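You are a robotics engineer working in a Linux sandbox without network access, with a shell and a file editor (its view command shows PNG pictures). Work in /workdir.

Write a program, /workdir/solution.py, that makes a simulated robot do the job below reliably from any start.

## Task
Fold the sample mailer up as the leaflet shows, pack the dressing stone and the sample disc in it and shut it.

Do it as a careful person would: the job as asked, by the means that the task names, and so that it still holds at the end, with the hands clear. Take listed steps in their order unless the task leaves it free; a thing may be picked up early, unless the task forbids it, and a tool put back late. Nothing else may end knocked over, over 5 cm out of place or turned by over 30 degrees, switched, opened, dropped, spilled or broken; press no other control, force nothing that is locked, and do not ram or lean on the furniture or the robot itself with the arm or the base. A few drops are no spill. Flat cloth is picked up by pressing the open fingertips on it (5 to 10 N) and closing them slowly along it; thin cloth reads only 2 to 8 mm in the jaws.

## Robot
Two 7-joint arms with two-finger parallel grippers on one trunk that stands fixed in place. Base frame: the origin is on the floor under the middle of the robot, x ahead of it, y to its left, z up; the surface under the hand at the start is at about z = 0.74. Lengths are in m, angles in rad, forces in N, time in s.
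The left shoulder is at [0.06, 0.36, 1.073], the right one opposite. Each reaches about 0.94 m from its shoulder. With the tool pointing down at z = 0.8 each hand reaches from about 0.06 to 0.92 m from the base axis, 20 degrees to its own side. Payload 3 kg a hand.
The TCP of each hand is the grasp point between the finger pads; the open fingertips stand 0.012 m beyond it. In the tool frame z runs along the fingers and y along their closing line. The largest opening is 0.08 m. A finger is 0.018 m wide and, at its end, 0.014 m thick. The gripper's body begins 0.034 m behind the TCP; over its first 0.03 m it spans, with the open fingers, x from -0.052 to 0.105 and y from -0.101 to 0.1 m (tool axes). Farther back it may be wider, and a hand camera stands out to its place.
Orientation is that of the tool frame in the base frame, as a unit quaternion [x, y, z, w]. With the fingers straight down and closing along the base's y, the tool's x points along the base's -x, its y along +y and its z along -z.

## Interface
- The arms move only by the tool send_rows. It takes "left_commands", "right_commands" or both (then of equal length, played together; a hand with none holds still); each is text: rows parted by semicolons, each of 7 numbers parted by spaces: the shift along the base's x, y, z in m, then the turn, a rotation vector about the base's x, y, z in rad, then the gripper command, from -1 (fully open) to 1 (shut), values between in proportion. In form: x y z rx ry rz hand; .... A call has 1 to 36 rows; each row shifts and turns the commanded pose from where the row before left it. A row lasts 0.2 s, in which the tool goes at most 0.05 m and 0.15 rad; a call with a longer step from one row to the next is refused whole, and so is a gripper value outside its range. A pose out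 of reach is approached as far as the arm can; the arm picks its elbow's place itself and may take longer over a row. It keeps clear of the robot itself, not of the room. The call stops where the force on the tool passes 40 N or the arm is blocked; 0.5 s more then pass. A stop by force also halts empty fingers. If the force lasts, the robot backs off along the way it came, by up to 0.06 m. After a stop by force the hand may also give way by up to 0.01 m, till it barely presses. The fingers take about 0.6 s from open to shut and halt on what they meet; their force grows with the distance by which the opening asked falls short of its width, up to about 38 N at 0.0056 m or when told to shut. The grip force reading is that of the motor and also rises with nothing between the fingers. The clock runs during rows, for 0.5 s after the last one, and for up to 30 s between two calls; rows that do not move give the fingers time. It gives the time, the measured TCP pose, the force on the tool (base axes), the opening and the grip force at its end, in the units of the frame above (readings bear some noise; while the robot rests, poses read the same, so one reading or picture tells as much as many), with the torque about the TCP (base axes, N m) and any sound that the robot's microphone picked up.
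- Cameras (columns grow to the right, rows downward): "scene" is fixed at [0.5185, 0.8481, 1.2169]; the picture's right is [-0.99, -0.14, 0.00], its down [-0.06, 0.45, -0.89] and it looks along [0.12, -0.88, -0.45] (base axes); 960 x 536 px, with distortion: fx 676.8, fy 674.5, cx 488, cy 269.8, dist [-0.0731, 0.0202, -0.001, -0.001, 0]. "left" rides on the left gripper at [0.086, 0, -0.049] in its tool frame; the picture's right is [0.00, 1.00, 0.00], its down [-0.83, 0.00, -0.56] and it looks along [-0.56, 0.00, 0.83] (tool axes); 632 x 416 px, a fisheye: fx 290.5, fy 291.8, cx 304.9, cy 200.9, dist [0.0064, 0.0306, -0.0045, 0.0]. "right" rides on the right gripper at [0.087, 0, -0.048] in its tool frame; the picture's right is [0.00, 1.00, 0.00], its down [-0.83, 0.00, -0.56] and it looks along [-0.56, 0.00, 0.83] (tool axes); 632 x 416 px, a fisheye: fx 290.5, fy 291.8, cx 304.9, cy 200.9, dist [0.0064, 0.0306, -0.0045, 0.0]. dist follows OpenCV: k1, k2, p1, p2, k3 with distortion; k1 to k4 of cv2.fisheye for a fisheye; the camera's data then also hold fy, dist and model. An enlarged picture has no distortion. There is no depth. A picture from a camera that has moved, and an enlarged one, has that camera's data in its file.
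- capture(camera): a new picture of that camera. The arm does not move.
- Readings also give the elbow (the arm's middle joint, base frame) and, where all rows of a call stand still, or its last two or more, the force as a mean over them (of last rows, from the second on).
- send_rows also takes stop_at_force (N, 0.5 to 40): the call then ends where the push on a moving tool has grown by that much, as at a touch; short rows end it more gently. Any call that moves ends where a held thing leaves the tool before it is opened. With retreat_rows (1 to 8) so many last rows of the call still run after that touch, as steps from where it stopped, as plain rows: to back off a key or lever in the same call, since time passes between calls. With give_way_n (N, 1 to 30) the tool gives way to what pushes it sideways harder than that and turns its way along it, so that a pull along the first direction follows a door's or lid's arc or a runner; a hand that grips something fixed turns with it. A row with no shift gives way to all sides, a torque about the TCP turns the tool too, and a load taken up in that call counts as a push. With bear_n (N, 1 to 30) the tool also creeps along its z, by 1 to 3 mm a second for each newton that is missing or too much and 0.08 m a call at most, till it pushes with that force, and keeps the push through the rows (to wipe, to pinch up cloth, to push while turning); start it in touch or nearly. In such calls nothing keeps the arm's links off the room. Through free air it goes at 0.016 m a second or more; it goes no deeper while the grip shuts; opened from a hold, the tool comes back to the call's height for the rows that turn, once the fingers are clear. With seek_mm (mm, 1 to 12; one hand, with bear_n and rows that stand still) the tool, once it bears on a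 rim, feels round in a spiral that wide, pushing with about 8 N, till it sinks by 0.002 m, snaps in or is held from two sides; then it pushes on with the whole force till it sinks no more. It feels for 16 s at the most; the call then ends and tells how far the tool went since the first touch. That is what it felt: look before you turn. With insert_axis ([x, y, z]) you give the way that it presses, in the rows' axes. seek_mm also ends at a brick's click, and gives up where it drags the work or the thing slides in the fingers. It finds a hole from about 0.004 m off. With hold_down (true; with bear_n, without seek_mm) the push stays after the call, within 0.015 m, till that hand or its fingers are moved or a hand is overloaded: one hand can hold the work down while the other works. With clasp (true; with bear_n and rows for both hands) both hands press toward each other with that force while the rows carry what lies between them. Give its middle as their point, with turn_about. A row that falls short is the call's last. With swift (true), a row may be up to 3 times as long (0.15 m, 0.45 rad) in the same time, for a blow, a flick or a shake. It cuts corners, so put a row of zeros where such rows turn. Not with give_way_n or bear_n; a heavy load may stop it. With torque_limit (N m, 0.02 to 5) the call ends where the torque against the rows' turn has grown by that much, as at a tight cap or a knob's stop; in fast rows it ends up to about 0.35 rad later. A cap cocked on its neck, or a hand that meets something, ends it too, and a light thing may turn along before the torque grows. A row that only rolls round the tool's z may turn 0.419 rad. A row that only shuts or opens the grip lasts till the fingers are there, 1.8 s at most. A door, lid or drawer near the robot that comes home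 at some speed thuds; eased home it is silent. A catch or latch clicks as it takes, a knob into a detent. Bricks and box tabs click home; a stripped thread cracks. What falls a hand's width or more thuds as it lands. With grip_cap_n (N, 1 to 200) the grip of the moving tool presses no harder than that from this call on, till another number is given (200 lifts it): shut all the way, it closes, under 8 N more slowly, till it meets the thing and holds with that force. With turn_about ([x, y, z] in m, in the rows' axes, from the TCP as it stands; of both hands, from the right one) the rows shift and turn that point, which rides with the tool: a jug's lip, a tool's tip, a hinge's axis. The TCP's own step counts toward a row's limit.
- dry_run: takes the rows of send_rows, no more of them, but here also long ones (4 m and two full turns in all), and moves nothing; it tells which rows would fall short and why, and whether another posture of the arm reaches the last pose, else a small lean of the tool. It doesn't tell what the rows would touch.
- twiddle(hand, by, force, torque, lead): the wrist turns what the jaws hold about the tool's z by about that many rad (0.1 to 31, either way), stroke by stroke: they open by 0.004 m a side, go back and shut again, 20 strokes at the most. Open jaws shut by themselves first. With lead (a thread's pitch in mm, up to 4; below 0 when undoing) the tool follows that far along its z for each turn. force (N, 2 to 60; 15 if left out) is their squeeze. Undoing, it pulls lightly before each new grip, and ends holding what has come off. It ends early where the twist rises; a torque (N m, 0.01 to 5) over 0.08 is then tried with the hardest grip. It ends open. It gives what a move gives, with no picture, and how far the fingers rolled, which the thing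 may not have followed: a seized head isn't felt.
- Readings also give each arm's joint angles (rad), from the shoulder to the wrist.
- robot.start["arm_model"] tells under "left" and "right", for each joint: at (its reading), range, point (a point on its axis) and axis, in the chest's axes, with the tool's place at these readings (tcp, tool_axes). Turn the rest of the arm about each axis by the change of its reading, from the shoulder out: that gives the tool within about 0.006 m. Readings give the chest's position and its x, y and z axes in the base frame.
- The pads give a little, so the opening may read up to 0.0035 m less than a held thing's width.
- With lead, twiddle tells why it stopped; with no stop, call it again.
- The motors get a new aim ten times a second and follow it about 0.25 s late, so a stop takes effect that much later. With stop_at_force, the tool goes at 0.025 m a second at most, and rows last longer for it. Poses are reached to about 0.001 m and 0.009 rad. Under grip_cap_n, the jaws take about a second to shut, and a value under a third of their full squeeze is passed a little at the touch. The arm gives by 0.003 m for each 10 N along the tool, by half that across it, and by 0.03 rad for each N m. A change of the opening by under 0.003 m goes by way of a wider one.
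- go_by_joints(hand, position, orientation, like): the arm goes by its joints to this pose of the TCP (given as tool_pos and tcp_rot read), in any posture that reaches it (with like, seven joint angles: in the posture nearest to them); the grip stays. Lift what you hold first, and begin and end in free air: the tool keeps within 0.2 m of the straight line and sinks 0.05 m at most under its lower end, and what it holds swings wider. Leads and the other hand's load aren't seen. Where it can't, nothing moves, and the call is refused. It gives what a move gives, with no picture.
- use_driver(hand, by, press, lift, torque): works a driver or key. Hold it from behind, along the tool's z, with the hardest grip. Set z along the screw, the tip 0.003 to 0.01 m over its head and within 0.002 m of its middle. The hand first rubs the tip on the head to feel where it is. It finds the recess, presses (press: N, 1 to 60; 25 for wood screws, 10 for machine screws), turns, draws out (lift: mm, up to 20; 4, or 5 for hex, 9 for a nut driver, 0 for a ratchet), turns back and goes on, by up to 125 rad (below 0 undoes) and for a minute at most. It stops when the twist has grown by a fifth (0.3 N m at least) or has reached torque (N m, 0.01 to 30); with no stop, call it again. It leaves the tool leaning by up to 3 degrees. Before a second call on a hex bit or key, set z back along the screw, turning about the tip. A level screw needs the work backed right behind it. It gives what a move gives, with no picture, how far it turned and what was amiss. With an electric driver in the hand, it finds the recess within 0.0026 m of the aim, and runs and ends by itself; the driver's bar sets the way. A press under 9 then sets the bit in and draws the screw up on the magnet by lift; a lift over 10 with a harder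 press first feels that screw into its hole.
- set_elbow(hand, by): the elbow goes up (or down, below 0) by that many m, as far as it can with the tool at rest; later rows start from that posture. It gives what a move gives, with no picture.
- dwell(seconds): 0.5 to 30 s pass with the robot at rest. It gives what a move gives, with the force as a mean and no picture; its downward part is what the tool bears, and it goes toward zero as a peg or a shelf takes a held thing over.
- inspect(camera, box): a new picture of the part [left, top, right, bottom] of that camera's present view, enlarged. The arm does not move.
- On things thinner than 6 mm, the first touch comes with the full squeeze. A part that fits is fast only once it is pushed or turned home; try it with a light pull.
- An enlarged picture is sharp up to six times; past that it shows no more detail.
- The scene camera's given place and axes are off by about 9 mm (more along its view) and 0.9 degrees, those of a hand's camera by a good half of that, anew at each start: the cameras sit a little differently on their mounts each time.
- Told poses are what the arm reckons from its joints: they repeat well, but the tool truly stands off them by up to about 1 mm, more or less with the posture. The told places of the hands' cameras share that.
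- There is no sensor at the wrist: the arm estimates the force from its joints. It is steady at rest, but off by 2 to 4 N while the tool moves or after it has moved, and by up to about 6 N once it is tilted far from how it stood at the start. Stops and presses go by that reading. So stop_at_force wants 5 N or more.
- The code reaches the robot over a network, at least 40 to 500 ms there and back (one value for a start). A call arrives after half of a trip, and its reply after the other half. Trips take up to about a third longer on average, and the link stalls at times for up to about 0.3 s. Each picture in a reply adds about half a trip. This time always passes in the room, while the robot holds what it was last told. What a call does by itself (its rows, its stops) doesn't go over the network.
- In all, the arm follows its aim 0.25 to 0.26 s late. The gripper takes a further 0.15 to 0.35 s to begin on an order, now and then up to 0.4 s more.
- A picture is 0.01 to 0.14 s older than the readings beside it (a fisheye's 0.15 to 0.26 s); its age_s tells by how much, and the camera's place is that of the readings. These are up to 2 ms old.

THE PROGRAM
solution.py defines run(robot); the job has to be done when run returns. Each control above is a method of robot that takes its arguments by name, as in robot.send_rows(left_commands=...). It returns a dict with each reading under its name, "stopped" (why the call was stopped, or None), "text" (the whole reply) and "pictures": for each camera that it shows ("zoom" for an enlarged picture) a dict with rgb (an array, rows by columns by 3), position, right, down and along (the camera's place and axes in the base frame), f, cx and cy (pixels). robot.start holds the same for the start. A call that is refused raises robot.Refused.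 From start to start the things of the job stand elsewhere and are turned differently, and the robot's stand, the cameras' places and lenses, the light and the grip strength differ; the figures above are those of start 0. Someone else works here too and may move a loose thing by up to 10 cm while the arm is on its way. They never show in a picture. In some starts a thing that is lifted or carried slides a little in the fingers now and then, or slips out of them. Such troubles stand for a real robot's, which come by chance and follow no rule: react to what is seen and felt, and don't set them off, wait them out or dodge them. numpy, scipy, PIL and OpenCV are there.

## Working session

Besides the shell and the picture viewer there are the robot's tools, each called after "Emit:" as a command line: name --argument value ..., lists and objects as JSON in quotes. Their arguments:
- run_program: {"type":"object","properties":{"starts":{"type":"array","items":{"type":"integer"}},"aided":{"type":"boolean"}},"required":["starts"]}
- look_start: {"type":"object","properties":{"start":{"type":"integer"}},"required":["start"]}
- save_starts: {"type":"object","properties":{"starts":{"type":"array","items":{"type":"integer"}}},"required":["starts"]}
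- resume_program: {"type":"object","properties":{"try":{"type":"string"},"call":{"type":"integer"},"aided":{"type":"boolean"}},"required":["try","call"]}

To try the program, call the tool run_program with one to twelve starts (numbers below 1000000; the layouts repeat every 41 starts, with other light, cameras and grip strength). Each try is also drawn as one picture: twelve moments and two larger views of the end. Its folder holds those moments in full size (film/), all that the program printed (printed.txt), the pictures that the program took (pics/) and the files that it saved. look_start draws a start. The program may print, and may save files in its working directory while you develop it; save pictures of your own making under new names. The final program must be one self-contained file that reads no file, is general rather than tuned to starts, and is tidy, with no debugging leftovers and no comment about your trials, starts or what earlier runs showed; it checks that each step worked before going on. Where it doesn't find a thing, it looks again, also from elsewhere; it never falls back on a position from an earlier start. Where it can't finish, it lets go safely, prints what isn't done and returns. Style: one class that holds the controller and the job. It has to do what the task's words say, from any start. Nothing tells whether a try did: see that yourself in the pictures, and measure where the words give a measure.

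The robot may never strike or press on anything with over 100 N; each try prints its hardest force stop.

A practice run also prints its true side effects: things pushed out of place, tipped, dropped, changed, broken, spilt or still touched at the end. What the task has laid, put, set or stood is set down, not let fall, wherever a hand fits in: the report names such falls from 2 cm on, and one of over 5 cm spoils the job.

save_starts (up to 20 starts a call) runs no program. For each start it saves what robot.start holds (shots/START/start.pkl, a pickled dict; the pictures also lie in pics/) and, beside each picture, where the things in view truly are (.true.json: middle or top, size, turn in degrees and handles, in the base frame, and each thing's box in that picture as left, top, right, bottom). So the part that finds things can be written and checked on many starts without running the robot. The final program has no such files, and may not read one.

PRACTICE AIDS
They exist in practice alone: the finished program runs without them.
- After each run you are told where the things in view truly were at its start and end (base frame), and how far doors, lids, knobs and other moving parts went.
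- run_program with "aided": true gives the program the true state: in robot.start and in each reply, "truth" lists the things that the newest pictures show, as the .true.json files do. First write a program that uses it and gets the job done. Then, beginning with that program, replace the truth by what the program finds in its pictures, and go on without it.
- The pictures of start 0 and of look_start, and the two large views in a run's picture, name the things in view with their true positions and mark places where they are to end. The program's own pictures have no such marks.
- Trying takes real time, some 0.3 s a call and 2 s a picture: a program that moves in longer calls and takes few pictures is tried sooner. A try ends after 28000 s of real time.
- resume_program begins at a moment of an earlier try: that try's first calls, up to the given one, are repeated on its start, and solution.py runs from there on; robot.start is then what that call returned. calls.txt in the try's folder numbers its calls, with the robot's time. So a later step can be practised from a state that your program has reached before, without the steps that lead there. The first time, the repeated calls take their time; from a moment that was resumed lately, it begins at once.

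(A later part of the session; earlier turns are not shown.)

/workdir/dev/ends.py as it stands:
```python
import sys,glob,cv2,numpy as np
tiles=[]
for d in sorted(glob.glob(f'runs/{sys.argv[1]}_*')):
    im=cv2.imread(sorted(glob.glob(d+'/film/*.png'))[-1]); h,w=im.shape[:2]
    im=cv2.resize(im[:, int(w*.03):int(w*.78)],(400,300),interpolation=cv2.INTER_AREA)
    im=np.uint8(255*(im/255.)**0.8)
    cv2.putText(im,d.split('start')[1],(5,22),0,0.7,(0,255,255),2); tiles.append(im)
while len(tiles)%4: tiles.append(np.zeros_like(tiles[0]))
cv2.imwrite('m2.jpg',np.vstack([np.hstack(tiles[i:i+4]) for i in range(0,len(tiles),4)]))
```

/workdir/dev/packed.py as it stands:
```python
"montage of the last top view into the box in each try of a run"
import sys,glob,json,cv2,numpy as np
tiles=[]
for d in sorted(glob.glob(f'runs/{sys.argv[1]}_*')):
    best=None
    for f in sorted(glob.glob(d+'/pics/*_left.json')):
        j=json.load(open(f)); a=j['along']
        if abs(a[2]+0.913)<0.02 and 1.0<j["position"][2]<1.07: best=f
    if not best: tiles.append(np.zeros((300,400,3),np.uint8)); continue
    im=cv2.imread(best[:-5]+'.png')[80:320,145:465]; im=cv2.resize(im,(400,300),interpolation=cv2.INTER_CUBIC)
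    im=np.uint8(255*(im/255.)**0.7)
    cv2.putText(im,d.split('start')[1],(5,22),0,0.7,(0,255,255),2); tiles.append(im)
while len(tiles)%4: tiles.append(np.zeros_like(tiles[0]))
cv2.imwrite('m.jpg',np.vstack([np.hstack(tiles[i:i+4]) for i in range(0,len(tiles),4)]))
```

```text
truly, at the start (base frame, m): sample mailer middle [0.655, -0.153, 0.741], turned 128.0 degrees; dressing stone middle [0.824, -0.355, 0.748], turned -138.0 degrees; sample mailer inside top [0.652, -0.155, 0.743], turned 128.0 degrees; sample disc middle [0.666, 0.231, 0.748], turned -96.0 degrees; sample mailer right inner wall middle [0.538, -0.002, 0.741], turned to 0.0 degrees (shut 90.0, open 0.0); sample mailer right wall top middle [0.558, -0.028, 0.741], turned to 0.0 degrees (shut 90.0, open 0.0); sample mailer tuck flap middle [0.46, -0.304, 0.741], turned to -0.0 degrees (shut 90.0, open 0.0); sample mailer left lid wing middle [0.586, -0.338, 0.741], turned to 0.0 degrees (shut 90.0, open 0.0); sample mailer right outer wall middle [0.579, -0.055, 0.741], turned to -0.0 degrees (shut 90.0, open 0.0); sample mailer lid middle [0.523, -0.255, 0.741], turned to -0.0 degrees (shut 90.0, open 0.0); sample mailer right back ear middle [0.52, -0.114, 0.741], turned to 0.0 degrees (shut 90.0, open 0.0); sample mailer right front ear middle [0.651, -0.012, 0.741], turned to -0.0 degrees (shut 90.0, open 0.0); sample mailer left back ear middle [0.659, -0.293, 0.741], turned to 0.0 degrees (shut 90.0, open 0.0); sample mailer back wall middle [0.588, -0.205, 0.741], turned to -0.0 degrees (shut 90.0, open 0.0); sample mailer right lid wing middle [0.458, -0.173, 0.741], turned to 0.0 degrees (shut 90.0, open 0.0); sample mailer left outer wall middle [0.731, -0.251, 0.741], turned to -0.0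 degrees (shut 90.0, open 0.0)
truly, at the end (base frame, m): sample mailer right wall top middle [0.564, -0.093, 0.803], turned to 81.2 degrees (shut 90.0, open 0.0); sample mailer left wall top middle [0.566, 0.087, 0.803], turned to 80.6 degrees (shut 90.0, open 0.0); sample mailer right outer wall middle [0.564, -0.097, 0.772], turned to 89.6 degrees (shut 90.0, open 0.0); sample mailer right inner wall middle [0.564, -0.089, 0.774], turned to 98.0 degrees (shut 90.0, open 0.0); sample mailer left outer wall middle [0.566, 0.09, 0.772], turned to 89.6 degrees (shut 90.0, open 0.0); sample mailer left inner wall middle [0.566, 0.083, 0.774], turned to 98.6 degrees (shut 90.0, open 0.0); sample mailer left lid wing middle [0.566, 0.077, 0.779], turned to 94.0 degrees (shut 90.0, open 0.0); sample mailer lid middle [0.565, -0.003, 0.801], turned to 90.5 degrees (shut 90.0, open 0.0); sample mailer tuck flap middle [0.513, -0.002, 0.772], turned to 89.1 degrees (shut 90.0, open 0.0); sample mailer front wall middle [0.51, -0.002, 0.772], turned to 89.1 degrees (shut 90.0, open 0.0); sample mailer back wall middle [0.618, -0.004, 0.772], turned to 91.3 degrees (shut 90.0, open 0.0)
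truly, parts that move: sample mailer right inner wall turns from 90 (shut) to 0 (open) degrees: 0 at the start, 0 to 109.9 on the way, 98 at the end; sample mailer right wall top turns from 90 (shut) to 0 (open) degrees: 0 at the start, -0.3 to 98.8 on the way, 81.2 at the end; sample mailer tuck flap turns from 90 (shut) to 0 (open) degrees: -0 at the start, -1.2 to 111 on the way, 89.1 at the end; sample mailer left lid wing turns from 90 (shut) to 0 (open) degrees: 0 at the start, 0 to 160.6 on the way, 94 at the end; sample mailer right outer wall turns from 90 (shut) to 0 (open) degrees: -0 at the start, -0.7 to 90.5 on the way, 89.6 at the end; sample mailer lid turns from 90 (shut) to 0 (open) degrees: -0 at the start, -108 to 90.5 on the way, 90.5 at the end; sample mailer right back ear turns from 90 (shut) to 0 (open) degrees: 0 at the start, -28.1 to 159.8 on the way, 89.5 at the end; sample mailer right front ear turns from 90 (shut) to 0 (open) degrees: -0 at the start, -25.5 to 160 on the way, 89.5 at the end
The mailer is folded, packed and shut.

start 235: the program ran to its end; ended at 926 s after 426 calls; force stops 0; side effects: none; picture: runs/092_start235/film.png
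truly, at the start (base frame, m): sample mailer middle [0.707, -0.086, 0.741], turned 116.0 degrees; dressing stone middle [0.596, -0.483, 0.748], turned 141.0 degrees; sample mailer inside top [0.703, -0.087, 0.743], turned 116.0 degrees; sample disc middle [0.521, 0.086, 0.748], turned -42.0 degrees; sample mailer left lid wing middle [0.602, -0.254, 0.741], turned to 0.0 degrees (shut 90.0, open 0.0); sample mailer right back ear middle [0.582, -0.02, 0.741], turned to 0.0 degrees (shut 90.0, open 0.0); sample mailer right lid wing middle [0.51, -0.066, 0.741], turned to 0.0 degrees (shut 90.0, open 0.0); sample mailer tuck flap middle [0.486, -0.195, 0.741], turned to -0.0 degrees (shut 90.0, open 0.0); sample mailer right inner wall middle [0.622, 0.086, 0.741], turned to 0.0 degrees (shut 90.0, open 0.0); sample mailer right wall top middle [0.637, 0.056, 0.741], turned to 0.0 degrees (shut 90.0, open 0.0); sample mailer right outer wall middle [0.652, 0.026, 0.741], turned to -0.0 degrees (shut 90.0, open 0.0); sample mailer lid middle [0.557, -0.16, 0.741], turned to -0.0 degrees (shut 90.0, open 0.0); sample mailer left back ear middle [0.683, -0.224, 0.741], turned to 0.0 degrees (shut 90.0, open 0.0); sample mailer back wall middle [0.631, -0.123, 0.741], turned to -0.0 degrees (shut 90.0, open 0.0); sample mailer right front ear middle [0.731, 0.053, 0.741], turned to -0.0 degrees (shut 90.0, open 0.0); sample mailer left wall top middle [0.777, -0.227, 0.741], turned to 0.0 degrees (shut 90.0, open 0.0)
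truly, at the end (base frame, m): sample mailer middle [0.573, 0.001, 0.741], turned -90.0 degrees; sample mailer left wall top middle [0.572, 0.091, 0.803], turned to 87.5 degrees (shut 90.0, open 0.0); sample mailer right wall top middle [0.573, -0.089, 0.803], turned to 81.2 degrees (shut 90.0, open 0.0); sample mailer left outer wall middle [0.572, 0.095, 0.772], turned to 89.5 degrees (shut 90.0, open 0.0); sample mailer right outer wall middle [0.573, -0.092, 0.772], turned to 89.6 degrees (shut 90.0, open 0.0); sample mailer left lid wing middle [0.572, 0.081, 0.78], turned to 96.1 degrees (shut 90.0, open 0.0); sample mailer right lid wing middle [0.573, -0.079, 0.78], turned to 94.1 degrees (shut 90.0, open 0.0); sample mailer left inner wall middle [0.572, 0.088, 0.773], turned to 91.8 degrees (shut 90.0, open 0.0); sample mailer right inner wall middle [0.573, -0.085, 0.774], turned to 98.0 degrees (shut 90.0, open 0.0); sample mailer lid middle [0.573, 0.001, 0.802], turned to 88.9 degrees (shut 90.0, open 0.0); sample mailer tuck flap middle [0.521, 0.001, 0.775], turned to 90.8 degrees (shut 90.0, open 0.0); sample mailer front wall middle [0.518, 0.001, 0.772], turned to 89.1 degrees (shut 90.0, open 0.0)
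truly, parts that move: sample mailer left lid wing turns from 90 (shut) to 0 (open) degrees: 0 at the start, 0 to 164.5 on the way, 96.1 at the end; sample mailer right back ear turns from 90 (shut) to 0 (open) degrees: 0 at the start, -28.1 to 158.9 on the way, 89.5 at the end; sample mailer right lid wing turns from 90 (shut) to 0 (open) degrees: 0 at the start, -1.4 to 160.7 on the way, 94.1 at the end; sample mailer tuck flap turns from 90 (shut) to 0 (open) degrees: -0 at the start, -0 to 111.2 on the way, 90.8 at the end; sample mailer right inner wall turns from 90 (shut) to 0 (open) degrees: 0 at the start, 0 to 103.5 on the way, 98 at the end; sample mailer right wall top turns from 90 (shut) to 0 (open) degrees: 0 at the start, -0.4 to 98.9 on the way, 81.2 at the end; sample mailer right outer wall turns from 90 (shut) to 0 (open) degrees: -0 at the start, -0.7 to 90.5 on the way, 89.6 at the end; sample mailer lid turns from 90 (shut) to 0 (open) degrees: -0 at the start, -108.7 to 88.9 on the way, 88.9 at the end
The mailer is folded, packed and shut.

start 236: the program ran to its end; ended at 963 s after 443 calls; force stops 0; side effects: none; picture: runs/092_start236/film.png
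truly, at the start (base frame, m): sample mailer middle [0.57, -0.02, 0.741], turned -31.0 degrees; dressing stone middle [0.73, -0.441, 0.748], turned 174.0 degrees; sample mailer inside top [0.572, -0.017, 0.743], turned -31.0 degrees; sample disc middle [0.501, 0.313, 0.748], turned -148.0 degrees; sample mailer tuck flap middle [0.695, 0.192, 0.741], turned to -0.0 degrees (shut 90.0, open 0.0); sample mailer left lid wing middle [0.565, 0.177, 0.741], turned to 0.0 degrees (shut 90.0, open 0.0); sample mailer lid middle [0.655, 0.124, 0.741], turned to -0.0 degrees (shut 90.0, open 0.0); sample mailer left back ear middle [0.514, 0.109, 0.741], turned to 0.0 degrees (shut 90.0, open 0.0); sample mailer back wall middle [0.613, 0.053, 0.741], turned to -0.0 degrees (shut 90.0, open 0.0); sample mailer right lid wing middle [0.745, 0.071, 0.741], turned to 0.0 degrees (shut 90.0, open 0.0); sample mailer right back ear middle [0.71, -0.006, 0.741], turned to 0.0 degrees (shut 90.0, open 0.0); sample mailer right front ear middle [0.625, -0.15, 0.741], turned to -0.0 degrees (shut 90.0, open 0.0); sample mailer left outer wall middle [0.463, 0.043, 0.741], turned to -0.0 degrees (shut 90.0, open 0.0); sample mailer left wall top middle [0.434, 0.06, 0.741], turned to -0.0 degrees (shut 90.0, open 0.0); sample mailer left inner wall middle [0.405, 0.077, 0.741], turned to 0.0 degrees (shut 90.0, open 0.0); sample mailer front wall middle [0.527, -0.093, 0.741], turned to 0.0 degrees (shut 90.0, open 0.0)
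truly, at the end (base frame, m): sample mailer right wall top middle [0.561, -0.091, 0.803], turned to 84.4 degrees (shut 90.0, open 0.0); sample mailer left wall top middle [0.564, 0.089, 0.803], turned to 84.4 degrees (shut 90.0, open 0.0); sample mailer right outer wall middle [0.561, -0.094, 0.772], turned to 89.6 degrees (shut 90.0, open 0.0); sample mailer left outer wall middle [0.564, 0.093, 0.772], turned to 89.6 degrees (shut 90.0, open 0.0); sample mailer right inner wall middle [0.561, -0.087, 0.773], turned to 94.9 degrees (shut 90.0, open 0.0); sample mailer left inner wall middle [0.563, 0.086, 0.773], turned to 94.9 degrees (shut 90.0, open 0.0); sample mailer lid middle [0.562, -0.001, 0.801], turned to 90.2 degrees (shut 90.0, open 0.0); sample mailer tuck flap middle [0.511, 0.0, 0.773], turned to 89.4 degrees (shut 90.0, open 0.0); sample mailer front wall middle [0.508, 0.0, 0.772], turned to 89.1 degrees (shut 90.0, open 0.0)
truly, parts that move: sample mailer tuck flap turns from 90 (shut) to 0 (open) degrees: -0 at the start, -0 to 112.1 on the way, 89.4 at the end; sample mailer left lid wing turns from 90 (shut) to 0 (open) degrees: 0 at the start, 0 to 163.1 on the way, 95.4 at the end; sample mailer lid turns from 90 (shut) to 0 (open) degrees: -0 at the start, -108.7 to 90.2 on the way, 90.2 at the end; sample mailer left back ear turns from 90 (shut) to 0 (open) degrees: 0 at the start, -29.2 to 161.1 on the way, 89.5 at the end; sample mailer back wall turns from 90 (shut) to 0 (open) degrees: -0 at the start, -0 to 148.5 on the way, 91.3 at the end; sample mailer right lid wing turns from 90 (shut) to 0 (open) degrees: 0 at the start, 0 to 163.6 on the way, 95.7 at the end; sample mailer right back ear turns from 90 (shut) to 0 (open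) degrees: 0 at the start, -29.2 to 157.9 on the way, 89.5 at the end; sample mailer right front ear turns from 90 (shut) to 0 (open) degrees: -0 at the start, -23.8 to 158.9 on the way, 89.5 at the end
The mailer is folded, packed and shut.

start 237: the program ran to its end; ended at 1022 s after 438 calls; force stops 0; side effects: none; picture: runs/092_start237/film.png
truly, at the start (base frame, m): sample mailer middle [0.561, -0.122, 0.741], turned -99.0 degrees; dressing stone middle [0.77, -0.335, 0.748], turned 152.0 degrees; sample mailer inside top [0.565, -0.123, 0.743], turned -99.0 degrees; sample disc middle [0.684, 0.195, 0.748], turned 62.0 degrees; sample mailer left front ear middle [0.496, 0.003, 0.741], turned to -0.0 degrees (shut 90.0, open 0.0); sample mailer left wall top middle [0.585, 0.034, 0.741], turned to 0.0 degrees (shut 90.0, open 0.0); sample mailer left outer wall middle [0.58, 0.001, 0.741], turned to -0.0 degrees (shut 90.0, open 0.0); sample mailer front wall middle [0.478, -0.109, 0.741], turned to 0.0 degrees (shut 90.0, open 0.0); sample mailer left inner wall middle [0.59, 0.067, 0.741], turned to 0.0 degrees (shut 90.0, open 0.0); sample mailer left back ear middle [0.66, -0.022, 0.741], turned to 0.0 degrees (shut 90.0, open 0.0); sample mailer right front ear middle [0.462, -0.222, 0.741], turned to -0.0 degrees (shut 90.0, open 0.0); sample mailer back wall middle [0.645, -0.135, 0.741], turned to -0.0 degrees (shut 90.0, open 0.0)
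truly, at the end (base frame, m): sample mailer middle [0.574, 0.001, 0.741], turned -90.0 degrees; sample mailer left wall top middle [0.574, 0.091, 0.803], turned to 84.4 degrees (shut 90.0, open 0.0); sample mailer right wall top middle [0.575, -0.089, 0.803], turned to 82.1 degrees (shut 90.0, open 0.0); sample mailer left outer wall middle [0.574, 0.094, 0.772], turned to 89.6 degrees (shut 90.0, open 0.0); sample mailer right outer wall middle [0.575, -0.093, 0.772], turned to 89.6 degrees (shut 90.0, open 0.0); sample mailer left inner wall middle [0.574, 0.087, 0.773], turned to 94.9 degrees (shut 90.0, open 0.0); sample mailer left lid wing middle [0.575, 0.081, 0.779], turned to 95.3 degrees (shut 90.0, open 0.0); sample mailer right inner wall middle [0.575, -0.086, 0.773], turned to 97.2 degrees (shut 90.0, open 0.0); sample mailer lid middle [0.575, 0.001, 0.801], turned to 90.0 degrees (shut 90.0, open 0.0); sample mailer tuck flap middle [0.523, 0.001, 0.773], turned to 89.6 degrees (shut 90.0, open 0.0); sample mailer front wall middle [0.52, 0.001, 0.772], turned to 89.1 degrees (shut 90.0, open 0.0); sample mailer back wall middle [0.628, 0.001, 0.772], turned to 91.2 degrees (shut 90.0, open 0.0)
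truly, parts that move: sample mailer left front ear turns from 90 (shut) to 0 (open) degrees: -0 at the start, -25 to 158.8 on the way, 89.5 at the end; sample mailer left wall top turns from 90 (shut) to 0 (open) degrees: 0 at the start, 0 to 92.5 on the way, 84.4 at the end; sample mailer left outer wall turns from 90 (shut) to 0 (open) degrees: -0 at the start, -0 to 90.5 on the way, 89.6 at the end; sample mailer front wall turns from 90 (shut) to 0 (open) degrees: 0 at the start, -1.8 to 147.1 on the way, 89.1 at the end; sample mailer left inner wall turns from 90 (shut) to 0 (open) degrees: 0 at the start, 0 to 111.8 on the way, 94.9 at the end; sample mailer left back ear turns from 90 (shut) to 0 (open) degrees: 0 at the start, -28.8 to 161.3 on the way, 89.5 at the end; sample mailer right front ear turns from 90 (shut) to 0 (open) degrees: -0 at the start, -25 to 161.3 on the way, 89.5 at the end; sample mailer back wall turns from 90 (shut) to 0 (open) degrees: -0 at the start, -0 to 148.4 on the way, 91.2 at the end
The mailer is folded, packed and shut.

start 238: the program ran to its end; ended at 966 s after 426 calls; force stops 0; side effects: none; picture: runs/092_start238/film.png
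truly, at the start (base frame, m): sample mailer middle [0.567, -0.205, 0.741], turned -44.0 degrees; dressing stone middle [0.541, -0.441, 0.748], turned -133.0 degrees; sample mailer inside top [0.57, -0.202, 0.743], turned -44.0 degrees; sample disc middle [0.718, 0.094, 0.748], turned -13.0 degrees; sample mailer right front ear middle [0.591, -0.344, 0.741], turned to -0.0 degrees (shut 90.0, open 0.0); sample mailer front wall middle [0.508, -0.266, 0.741], turned to 0.0 degrees (shut 90.0, open 0.0); sample mailer right outer wall middle [0.656, -0.292, 0.741], turned to -0.0 degrees (shut 90.0, open 0.0); sample mailer left front ear middle [0.428, -0.185, 0.741], turned to -0.0 degrees (shut 90.0, open 0.0); sample mailer right wall top middle [0.68, -0.315, 0.741], turned to 0.0 degrees (shut 90.0, open 0.0); sample mailer left lid wing middle [0.61, -0.012, 0.741], turned to 0.0 degrees (shut 90.0, open 0.0); sample mailer right inner wall middle [0.704, -0.339, 0.741], turned to 0.0 degrees (shut 90.0, open 0.0); sample mailer tuck flap middle [0.739, -0.028, 0.741], turned to -0.0 degrees (shut 90.0, open 0.0); sample mailer lid middle [0.684, -0.085, 0.741], turned to -0.0 degrees (shut 90.0, open 0.0); sample mailer left back ear middle [0.544, -0.066, 0.741], turned to 0.0 degrees (shut 90.0, open 0.0); sample mailer back wall middle [0.626, -0.145, 0.741], turned to -0.0 degrees (shut 90.0, open 0.0); sample mailer left outer wall middle [0.478, -0.119, 0.741], turned to -0.0 degrees (shut 90.0, open 0.0)
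truly, at the end (base frame, m): sample mailer middle [0.559, 0.0, 0.741], turned -91.0 degrees; sample mailer left wall top middle [0.56, 0.09, 0.803], turned to 87.3 degrees (shut 90.0, open 0.0); sample mailer right wall top middle [0.558, -0.09, 0.803], turned to 85.4 degrees (shut 90.0, open 0.0); sample mailer left outer wall middle [0.56, 0.094, 0.772], turned to 89.5 degrees (shut 90.0, open 0.0); sample mailer right outer wall middle [0.558, -0.093, 0.772], turned to 89.6 degrees (shut 90.0, open 0.0); sample mailer left lid wing middle [0.56, 0.08, 0.78], turned to 94.5 degrees (shut 90.0, open 0.0); sample mailer right lid wing middle [0.558, -0.08, 0.78], turned to 95.8 degrees (shut 90.0, open 0.0); sample mailer right inner wall middle [0.558, -0.086, 0.773], turned to 93.9 degrees (shut 90.0, open 0.0); sample mailer lid middle [0.559, 0.0, 0.802], turned to 89.2 degrees (shut 90.0, open 0.0); sample mailer tuck flap middle [0.508, 0.001, 0.775], turned to 90.4 degrees (shut 90.0, open 0.0); sample mailer front wall middle [0.505, 0.001, 0.772], turned to 89.1 degrees (shut 90.0, open 0.0); sample mailer back wall middle [0.613, -0.001, 0.772], turned to 91.3 degrees (shut 90.0, open 0.0)
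truly, parts that move: sample mailer right front ear turns from 90 (shut) to 0 (open) degrees: -0 at the start, -24.3 to 160.7 on the way, 89.5 at the end; sample mailer front wall turns from 90 (shut) to 0 (open) degrees: 0 at the start, -3.7 to 146.8 on the way, 89.1 at the end; sample mailer right outer wall turns from 90 (shut) to 0 (open) degrees: -0 at the start, -0 to 90.5 on the way, 89.6 at the end; sample mailer left front ear turns from 90 (shut) to 0 (open) degrees: -0 at the start, -24.3 to 159.4 on the way, 89.5 at the end; sample mailer right wall top turns from 90 (shut) to 0 (open) degrees: 0 at the start, 0 to 97.9 on the way, 85.4 at the end; sample mailer left lid wing turns from 90 (shut) to 0 (open) degrees: 0 at the start, 0 to 164.1 on the way, 94.5 at the end; sample mailer right inner wall turns from 90 (shut) to 0 (open) degrees: 0 at the start, 0 to 110.1 on the way, 93.9 at the end; sample mailer tuck flap turns from 90 (shut) to 0 (open) degrees: -0 at the start, -1.8 to 110.8 on the way, 90.4 at the end
The mailer is folded, packed and shut.

start 239: the program ran to its end; ended at 954 s after 434 calls; force stops 0; side effects: none; picture: runs/092_start239/film.png
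truly, at the start (base frame, m): sample mailer middle [0.573, -0.143, 0.741], turned -14.0 degrees; dressing stone middle [0.711, -0.345, 0.748], turned 153.0 degrees; sample mailer inside top [0.574, -0.139, 0.743], turned -14.0 degrees; sample disc middle [0.465, 0.157, 0.748], turned 111.0 degrees; sample mailer tuck flap middle [0.634, 0.096, 0.741], turned to -0.0 degrees (shut 90.0, open 0.0); sample mailer front wall middle [0.552, -0.225, 0.741], turned to 0.0 degrees (shut 90.0, open 0.0); sample mailer right front ear middle [0.662, -0.252, 0.741], turned to -0.0 degrees (shut 90.0, open 0.0); sample mailer lid middle [0.615, 0.019, 0.741], turned to -0.0 degrees (shut 90.0, open 0.0); sample mailer left lid wing middle [0.514, 0.045, 0.741], turned to 0.0 degrees (shut 90.0, open 0.0); sample mailer left front ear middle [0.442, -0.195, 0.741], turned to -0.0 degrees (shut 90.0, open 0.0); sample mailer right lid wing middle [0.716, -0.007, 0.741], turned to 0.0 degrees (shut 90.0, open 0.0); sample mailer right outer wall middle [0.693, -0.174, 0.741], turned to -0.0 degrees (shut 90.0, open 0.0); sample mailer right wall top middle [0.726, -0.182, 0.741], turned to 0.0 degrees (shut 90.0, open 0.0); sample mailer back wall middle [0.594, -0.061, 0.741], turned to -0.0 degrees (shut 90.0, open 0.0); sample mailer right inner wall middle [0.758, -0.191, 0.741], turned to 0.0 degrees (shut 90.0, open 0.0); sample mailer left back ear middle [0.483, -0.034, 0.741], turned to 0.0 degrees (shut 90.0, open 0.0)
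truly, at the end (base frame, m): sample mailer middle [0.564, 0.001, 0.741], turned -92.0 degrees; sample mailer left wall top middle [0.566, 0.091, 0.803], turned to 81.1 degrees (shut 90.0, open 0.0); sample mailer right wall top middle [0.562, -0.089, 0.803], turned to 83.7 degrees (shut 90.0, open 0.0); sample mailer left outer wall middle [0.566, 0.094, 0.772], turned to 89.6 degrees (shut 90.0, open 0.0); sample mailer right outer wall middle [0.562, -0.093, 0.772], turned to 89.6 degrees (shut 90.0, open 0.0); sample mailer left inner wall middle [0.566, 0.087, 0.774], turned to 98.1 degrees (shut 90.0, open 0.0); sample mailer left lid wing middle [0.567, 0.081, 0.779], turned to 95.4 degrees (shut 90.0, open 0.0); sample mailer right inner wall middle [0.562, -0.086, 0.773], turned to 95.6 degrees (shut 90.0, open 0.0); sample mailer lid middle [0.564, 0.001, 0.801], turned to 90.1 degrees (shut 90.0, open 0.0); sample mailer tuck flap middle [0.513, 0.002, 0.773], turned to 89.5 degrees (shut 90.0, open 0.0); sample mailer front wall middle [0.51, 0.002, 0.772], turned to 89.1 degrees (shut 90.0, open 0.0); sample mailer back wall middle [0.617, -0.001, 0.772], turned to 91.3 degrees (shut 90.0, open 0.0)
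truly, parts that move: sample mailer tuck flap turns from 90 (shut) to 0 (open) degrees: -0 at the start, -0 to 111.6 on the way, 89.5 at the end; sample mailer front wall turns from 90 (shut) to 0 (open) degrees: 0 at the start, -4 to 146.9 on the way, 89.1 at the end; sample mailer right front ear turns from 90 (shut) to 0 (open) degrees: -0 at the start, -24.5 to 159.9 on the way, 89.5 at the end; sample mailer lid turns from 90 (shut) to 0 (open) degrees: -0 at the start, -108.1 to 90.1 on the way, 90.1 at the end; sample mailer left lid wing turns from 90 (shut) to 0 (open) degrees: 0 at the start, 0 to 163.2 on the way, 95.4 at the end; sample mailer left front ear turns from 90 (shut) to 0 (open) degrees: -0 at the start, -24.5 to 159.7 on the way, 89.5 at the end; sample mailer right lid wing turns from 90 (shut) to 0 (open) degrees: 0 at the start, 0 to 162.9 on the way, 95.2 at the end; sample mailer right outer wall turns from 90 (shut) to 0 (open) degrees: -0 at the start, -0 to 90.5 on the way, 89.6 at the end
The mailer is folded, packed and shut.

start 240: the program ran to its end; ended at 939 s after 424 calls; force stops 0; side effects: none; picture: runs/092_start240/film.png
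truly, at the start (base frame, m): sample mailer middle [0.613, -0.131, 0.741], turned -43.0 degrees; dressing stone middle [0.6, -0.473, 0.748], turned 94.0 degrees; sample mailer inside top [0.616, -0.128, 0.743], turned -43.0 degrees; sample disc middle [0.61, 0.292, 0.748], turned -60.0 degrees; sample mailer left inner wall middle [0.474, 0.0, 0.741], turned to 0.0 degrees (shut 90.0, open 0.0); sample mailer left wall top middle [0.498, -0.023, 0.741], turned to 0.0 degrees (shut 90.0, open 0.0); sample mailer left back ear middle [0.587, 0.007, 0.741], turned to 0.0 degrees (shut 90.0, open 0.0); sample mailer left outer wall middle [0.523, -0.046, 0.741], turned to -0.0 degrees (shut 90.0, open 0.0); sample mailer left lid wing middle [0.652, 0.062, 0.741], turned to 0.0 degrees (shut 90.0, open 0.0); sample mailer front wall middle [0.555, -0.192, 0.741], turned to 0.0 degrees (shut 90.0, open 0.0); sample mailer left front ear middle [0.473, -0.113, 0.741], turned to -0.0 degrees (shut 90.0, open 0.0); sample mailer right front ear middle [0.638, -0.27, 0.741], turned to -0.0 degrees (shut 90.0, open 0.0); sample mailer back wall middle [0.671, -0.07, 0.741], turned to -0.0 degrees (shut 90.0, open 0.0); sample mailer lid middle [0.728, -0.01, 0.741], turned to -0.0 degrees (shut 90.0, open 0.0); sample mailer right outer wall middle [0.703, -0.216, 0.741], turned to -0.0 degrees (shut 90.0, open 0.0); sample mailer tuck flap middle [0.782, 0.048, 0.741], turned to -0.0 degrees (shut 90.0, open 0.0)
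truly, at the end (base frame, m): sample mailer left wall top middle [0.572, 0.095, 0.803], turned to 81.2 degrees (shut 90.0, open 0.0); sample mailer right wall top middle [0.572, -0.086, 0.803], turned to 81.0 degrees (shut 90.0, open 0.0); sample mailer left outer wall middle [0.572, 0.098, 0.772], turned to 89.6 degrees (shut 90.0, open 0.0); sample mailer right outer wall middle [0.572, -0.089, 0.772], turned to 89.6 degrees (shut 90.0, open 0.0); sample mailer right lid wing middle [0.572, -0.075, 0.78], turned to 95.1 degrees (shut 90.0, open 0.0); sample mailer right inner wall middle [0.572, -0.082, 0.774], turned to 98.2 degrees (shut 90.0, open 0.0); sample mailer lid middle [0.572, 0.005, 0.802], turned to 89.1 degrees (shut 90.0, open 0.0); sample mailer tuck flap middle [0.52, 0.004, 0.775], turned to 90.6 degrees (shut 90.0, open 0.0); sample mailer front wall middle [0.517, 0.004, 0.772], turned to 89.1 degrees (shut 90.0, open 0.0)
truly, parts that move: sample mailer left inner wall turns from 90 (shut) to 0 (open) degrees: 0 at the start, 0 to 111.4 on the way, 98 at the end; sample mailer left wall top turns from 90 (shut) to 0 (open) degrees: 0 at the start, -0.3 to 94.1 on the way, 81.2 at the end; sample mailer left back ear turns from 90 (shut) to 0 (open) degrees: 0 at the start, -27.8 to 159.7 on the way, 89.5 at the end; sample mailer left outer wall turns from 90 (shut) to 0 (open) degrees: -0 at the start, -0.6 to 90.5 on the way, 89.6 at the end; sample mailer left lid wing turns from 90 (shut) to 0 (open) degrees: 0 at the start, 0 to 161.6 on the way, 94.5 at the end; sample mailer front wall turns from 90 (shut) to 0 (open) degrees: 0 at the start, -3.1 to 147 on the way, 89.1 at the end; sample mailer left front ear turns from 90 (shut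) to 0 (open) degrees: -0 at the start, -24.8 to 158.1 on the way, 89.5 at the end; sample mailer right front ear turns from 90 (shut) to 0 (open) degrees: -0 at the start, -24.8 to 160.9 on the way, 89.5 at the end
The mailer is folded, packed and shut.

start 241: the program ran to its end; ended at 918 s after 441 calls; force stops 0; side effects: none; picture: runs/092_start241/film.png
truly, at the start (base frame, m): sample mailer middle [0.525, -0.096, 0.741], turned -126.0 degrees; dressing stone middle [0.518, -0.416, 0.748], turned 113.0 degrees; sample mailer inside top [0.528, -0.098, 0.743], turned -126.0 degrees; sample disc middle [0.507, 0.195, 0.748], turned 81.0 degrees; sample mailer right lid wing middle [0.599, -0.279, 0.741], turned to 0.0 degrees (shut 90.0, open 0.0); sample mailer right back ear middle [0.525, -0.236, 0.741], turned to 0.0 degrees (shut 90.0, open 0.0); sample mailer lid middle [0.66, -0.194, 0.741], turned to -0.0 degrees (shut 90.0, open 0.0); sample mailer right wall top middle [0.432, -0.223, 0.741], turned to 0.0 degrees (shut 90.0, open 0.0); sample mailer right outer wall middle [0.452, -0.196, 0.741], turned to -0.0 degrees (shut 90.0, open 0.0); sample mailer right inner wall middle [0.412, -0.25, 0.741], turned to 0.0 degrees (shut 90.0, open 0.0); sample mailer back wall middle [0.593, -0.146, 0.741], turned to -0.0 degrees (shut 90.0, open 0.0); sample mailer left front ear middle [0.525, 0.045, 0.741], turned to -0.0 degrees (shut 90.0, open 0.0); sample mailer tuck flap middle [0.724, -0.241, 0.741], turned to -0.0 degrees (shut 90.0, open 0.0); sample mailer left inner wall middle [0.637, 0.059, 0.741], turned to 0.0 degrees (shut 90.0, open 0.0); sample mailer left wall top middle [0.618, 0.032, 0.741], turned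 to 0.0 degrees (shut 90.0, open 0.0); sample mailer left outer wall middle [0.598, 0.005, 0.741], turned to -0.0 degrees (shut 90.0, open 0.0)
truly, at the end (base frame, m): sample mailer left wall top middle [0.553, 0.091, 0.803], turned to 86.1 degrees (shut 90.0, open 0.0); sample mailer right wall top middle [0.554, -0.09, 0.803], turned to 84.2 degrees (shut 90.0, open 0.0); sample mailer left outer wall middle [0.553, 0.094, 0.772], turned to 89.6 degrees (shut 90.0, open 0.0); sample mailer right outer wall middle [0.554, -0.093, 0.772], turned to 89.6 degrees (shut 90.0, open 0.0); sample mailer left lid wing middle [0.553, 0.081, 0.78], turned to 95.1 degrees (shut 90.0, open 0.0); sample mailer left inner wall middle [0.553, 0.087, 0.773], turned to 93.2 degrees (shut 90.0, open 0.0); sample mailer right lid wing middle [0.554, -0.08, 0.779], turned to 93.4 degrees (shut 90.0, open 0.0); sample mailer right inner wall middle [0.554, -0.086, 0.773], turned to 95.1 degrees (shut 90.0, open 0.0); sample mailer lid middle [0.554, 0.001, 0.802], turned to 89.5 degrees (shut 90.0, open 0.0); sample mailer tuck flap middle [0.502, 0.001, 0.774], turned to 90.1 degrees (shut 90.0, open 0.0); sample mailer front wall middle [0.499, 0.0, 0.772], turned to 89.1 degrees (shut 90.0, open 0.0); sample mailer back wall middle [0.607, 0.001, 0.772], turned to 91.2 degrees (shut 90.0, open 0.0)
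truly, parts that move: sample mailer right lid wing turns from 90 (shut) to 0 (open) degrees: 0 at the start, 0 to 159.7 on the way, 93.4 at the end; sample mailer right back ear turns from 90 (shut) to 0 (open) degrees: 0 at the start, -33.3 to 159 on the way, 89.5 at the end; sample mailer lid turns from 90 (shut) to 0 (open) degrees: -0 at the start, -109.6 to 89.5 on the way, 89.5 at the end; sample mailer right wall top turns from 90 (shut) to 0 (open) degrees: 0 at the start, -0.2 to 99 on the way, 84.2 at the end; sample mailer right outer wall turns from 90 (shut) to 0 (open) degrees: -0 at the start, -0.3 to 90.5 on the way, 89.6 at the end; sample mailer right inner wall turns from 90 (shut) to 0 (open) degrees: 0 at the start, -0.1 to 111.1 on the way, 95.1 at the end; sample mailer back wall turns from 90 (shut) to 0 (open) degrees: -0 at the start, -0 to 149.4 on the way, 91.2 at the end; sample mailer left front ear turns from 90 (shut) to 0 (open) degrees: -0 at the start, -24.1 to 160.7 on the way, 89.5 at the end
The mailer is folded, packed and shut.

start 242: the program ran to its end; ended at 974 s after 436 calls; force stops 0; side effects: none; picture: runs/092_start242/film.png
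truly, at the start (base frame, m): sample mailer middle [0.671, -0.065, 0.741], turned 112.0 degrees; dressing stone middle [0.676, -0.407, 0.748], turned 128.0 degrees; sample mailer inside top [0.667, -0.066, 0.743], turned 112.0 degrees; sample disc middle [0.615, 0.223, 0.748], turned -119.0 degrees; sample mailer right inner wall middle [0.6, 0.113, 0.741], turned to 0.0 degrees (shut 90.0, open 0.0); sample mailer right wall top middle [0.612, 0.082, 0.741], turned to 0.0 degrees (shut 90.0, open 0.0); sample mailer right back ear middle [0.551, 0.01, 0.741], turned to 0.0 degrees (shut 90.0, open 0.0); sample mailer right outer wall middle [0.625, 0.051, 0.741], turned to -0.0 degrees (shut 90.0, open 0.0); sample mailer left lid wing middle [0.554, -0.224, 0.741], turned to 0.0 degrees (shut 90.0, open 0.0); sample mailer tuck flap middle [0.442, -0.156, 0.741], turned to -0.0 degrees (shut 90.0, open 0.0); sample mailer right lid wing middle [0.476, -0.03, 0.741], turned to 0.0 degrees (shut 90.0, open 0.0); sample mailer lid middle [0.515, -0.127, 0.741], turned to -0.0 degrees (shut 90.0, open 0.0); sample mailer right front ear middle [0.706, 0.072, 0.741], turned to -0.0 degrees (shut 90.0, open 0.0); sample mailer left back ear middle [0.636, -0.201, 0.741], turned to 0.0 degrees (shut 90.0, open 0.0); sample mailer back wall middle [0.592, -0.096, 0.741], turned to -0.0 degrees (shut 90.0, open 0.0); sample mailer left outer wall middle [0.717, -0.18, 0.741], turned to -0.0 degrees (shut 90.0, open 0.0)
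truly, at the end (base frame, m): sample mailer right wall top middle [0.566, -0.091, 0.803], turned to 87.4 degrees (shut 90.0, open 0.0); sample mailer left wall top middle [0.566, 0.09, 0.803], turned to 86.9 degrees (shut 90.0, open 0.0); sample mailer right outer wall middle [0.566, -0.094, 0.772], turned to 89.5 degrees (shut 90.0, open 0.0); sample mailer left outer wall middle [0.566, 0.093, 0.772], turned to 89.6 degrees (shut 90.0, open 0.0); sample mailer right inner wall middle [0.566, -0.087, 0.773], turned to 91.9 degrees (shut 90.0, open 0.0); sample mailer left inner wall middle [0.566, 0.086, 0.773], turned to 92.4 degrees (shut 90.0, open 0.0); sample mailer lid middle [0.566, 0.0, 0.8], turned to 91.3 degrees (shut 90.0, open 0.0); sample mailer front wall middle [0.512, 0.0, 0.772], turned to 89.1 degrees (shut 90.0, open 0.0)
truly, parts that move: sample mailer right inner wall turns from 90 (shut) to 0 (open) degrees: 0 at the start, 0 to 110.8 on the way, 91.9 at the end; sample mailer right wall top turns from 90 (shut) to 0 (open) degrees: 0 at the start, -0.3 to 97.3 on the way, 87.4 at the end; sample mailer right back ear turns from 90 (shut) to 0 (open) degrees: 0 at the start, -33.5 to 158.3 on the way, 89.5 at the end; sample mailer right outer wall turns from 90 (shut) to 0 (open) degrees: -0 at the start, -0.7 to 90.5 on the way, 89.5 at the end; sample mailer left lid wing turns from 90 (shut) to 0 (open) degrees: 0 at the start, 0 to 164.1 on the way, 96.1 at the end; sample mailer tuck flap turns from 90 (shut) to 0 (open) degrees: -0 at the start, -4.4 to 110.6 on the way, 88.3 at the end; sample mailer right lid wing turns from 90 (shut) to 0 (open) degrees: 0 at the start, 0 to 160.6 on the way, 94 at the end; sample mailer lid turns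 from 90 (shut) to 0 (open) degrees: -0 at the start, -110.8 to 91.3 on the way, 91.3 at the end
The mailer is folded, packed and shut.
```

```bash
cd /workdir; python3 dev/packed.py 092; python3 dev/ends.py 092
```

```text
(no output)
```

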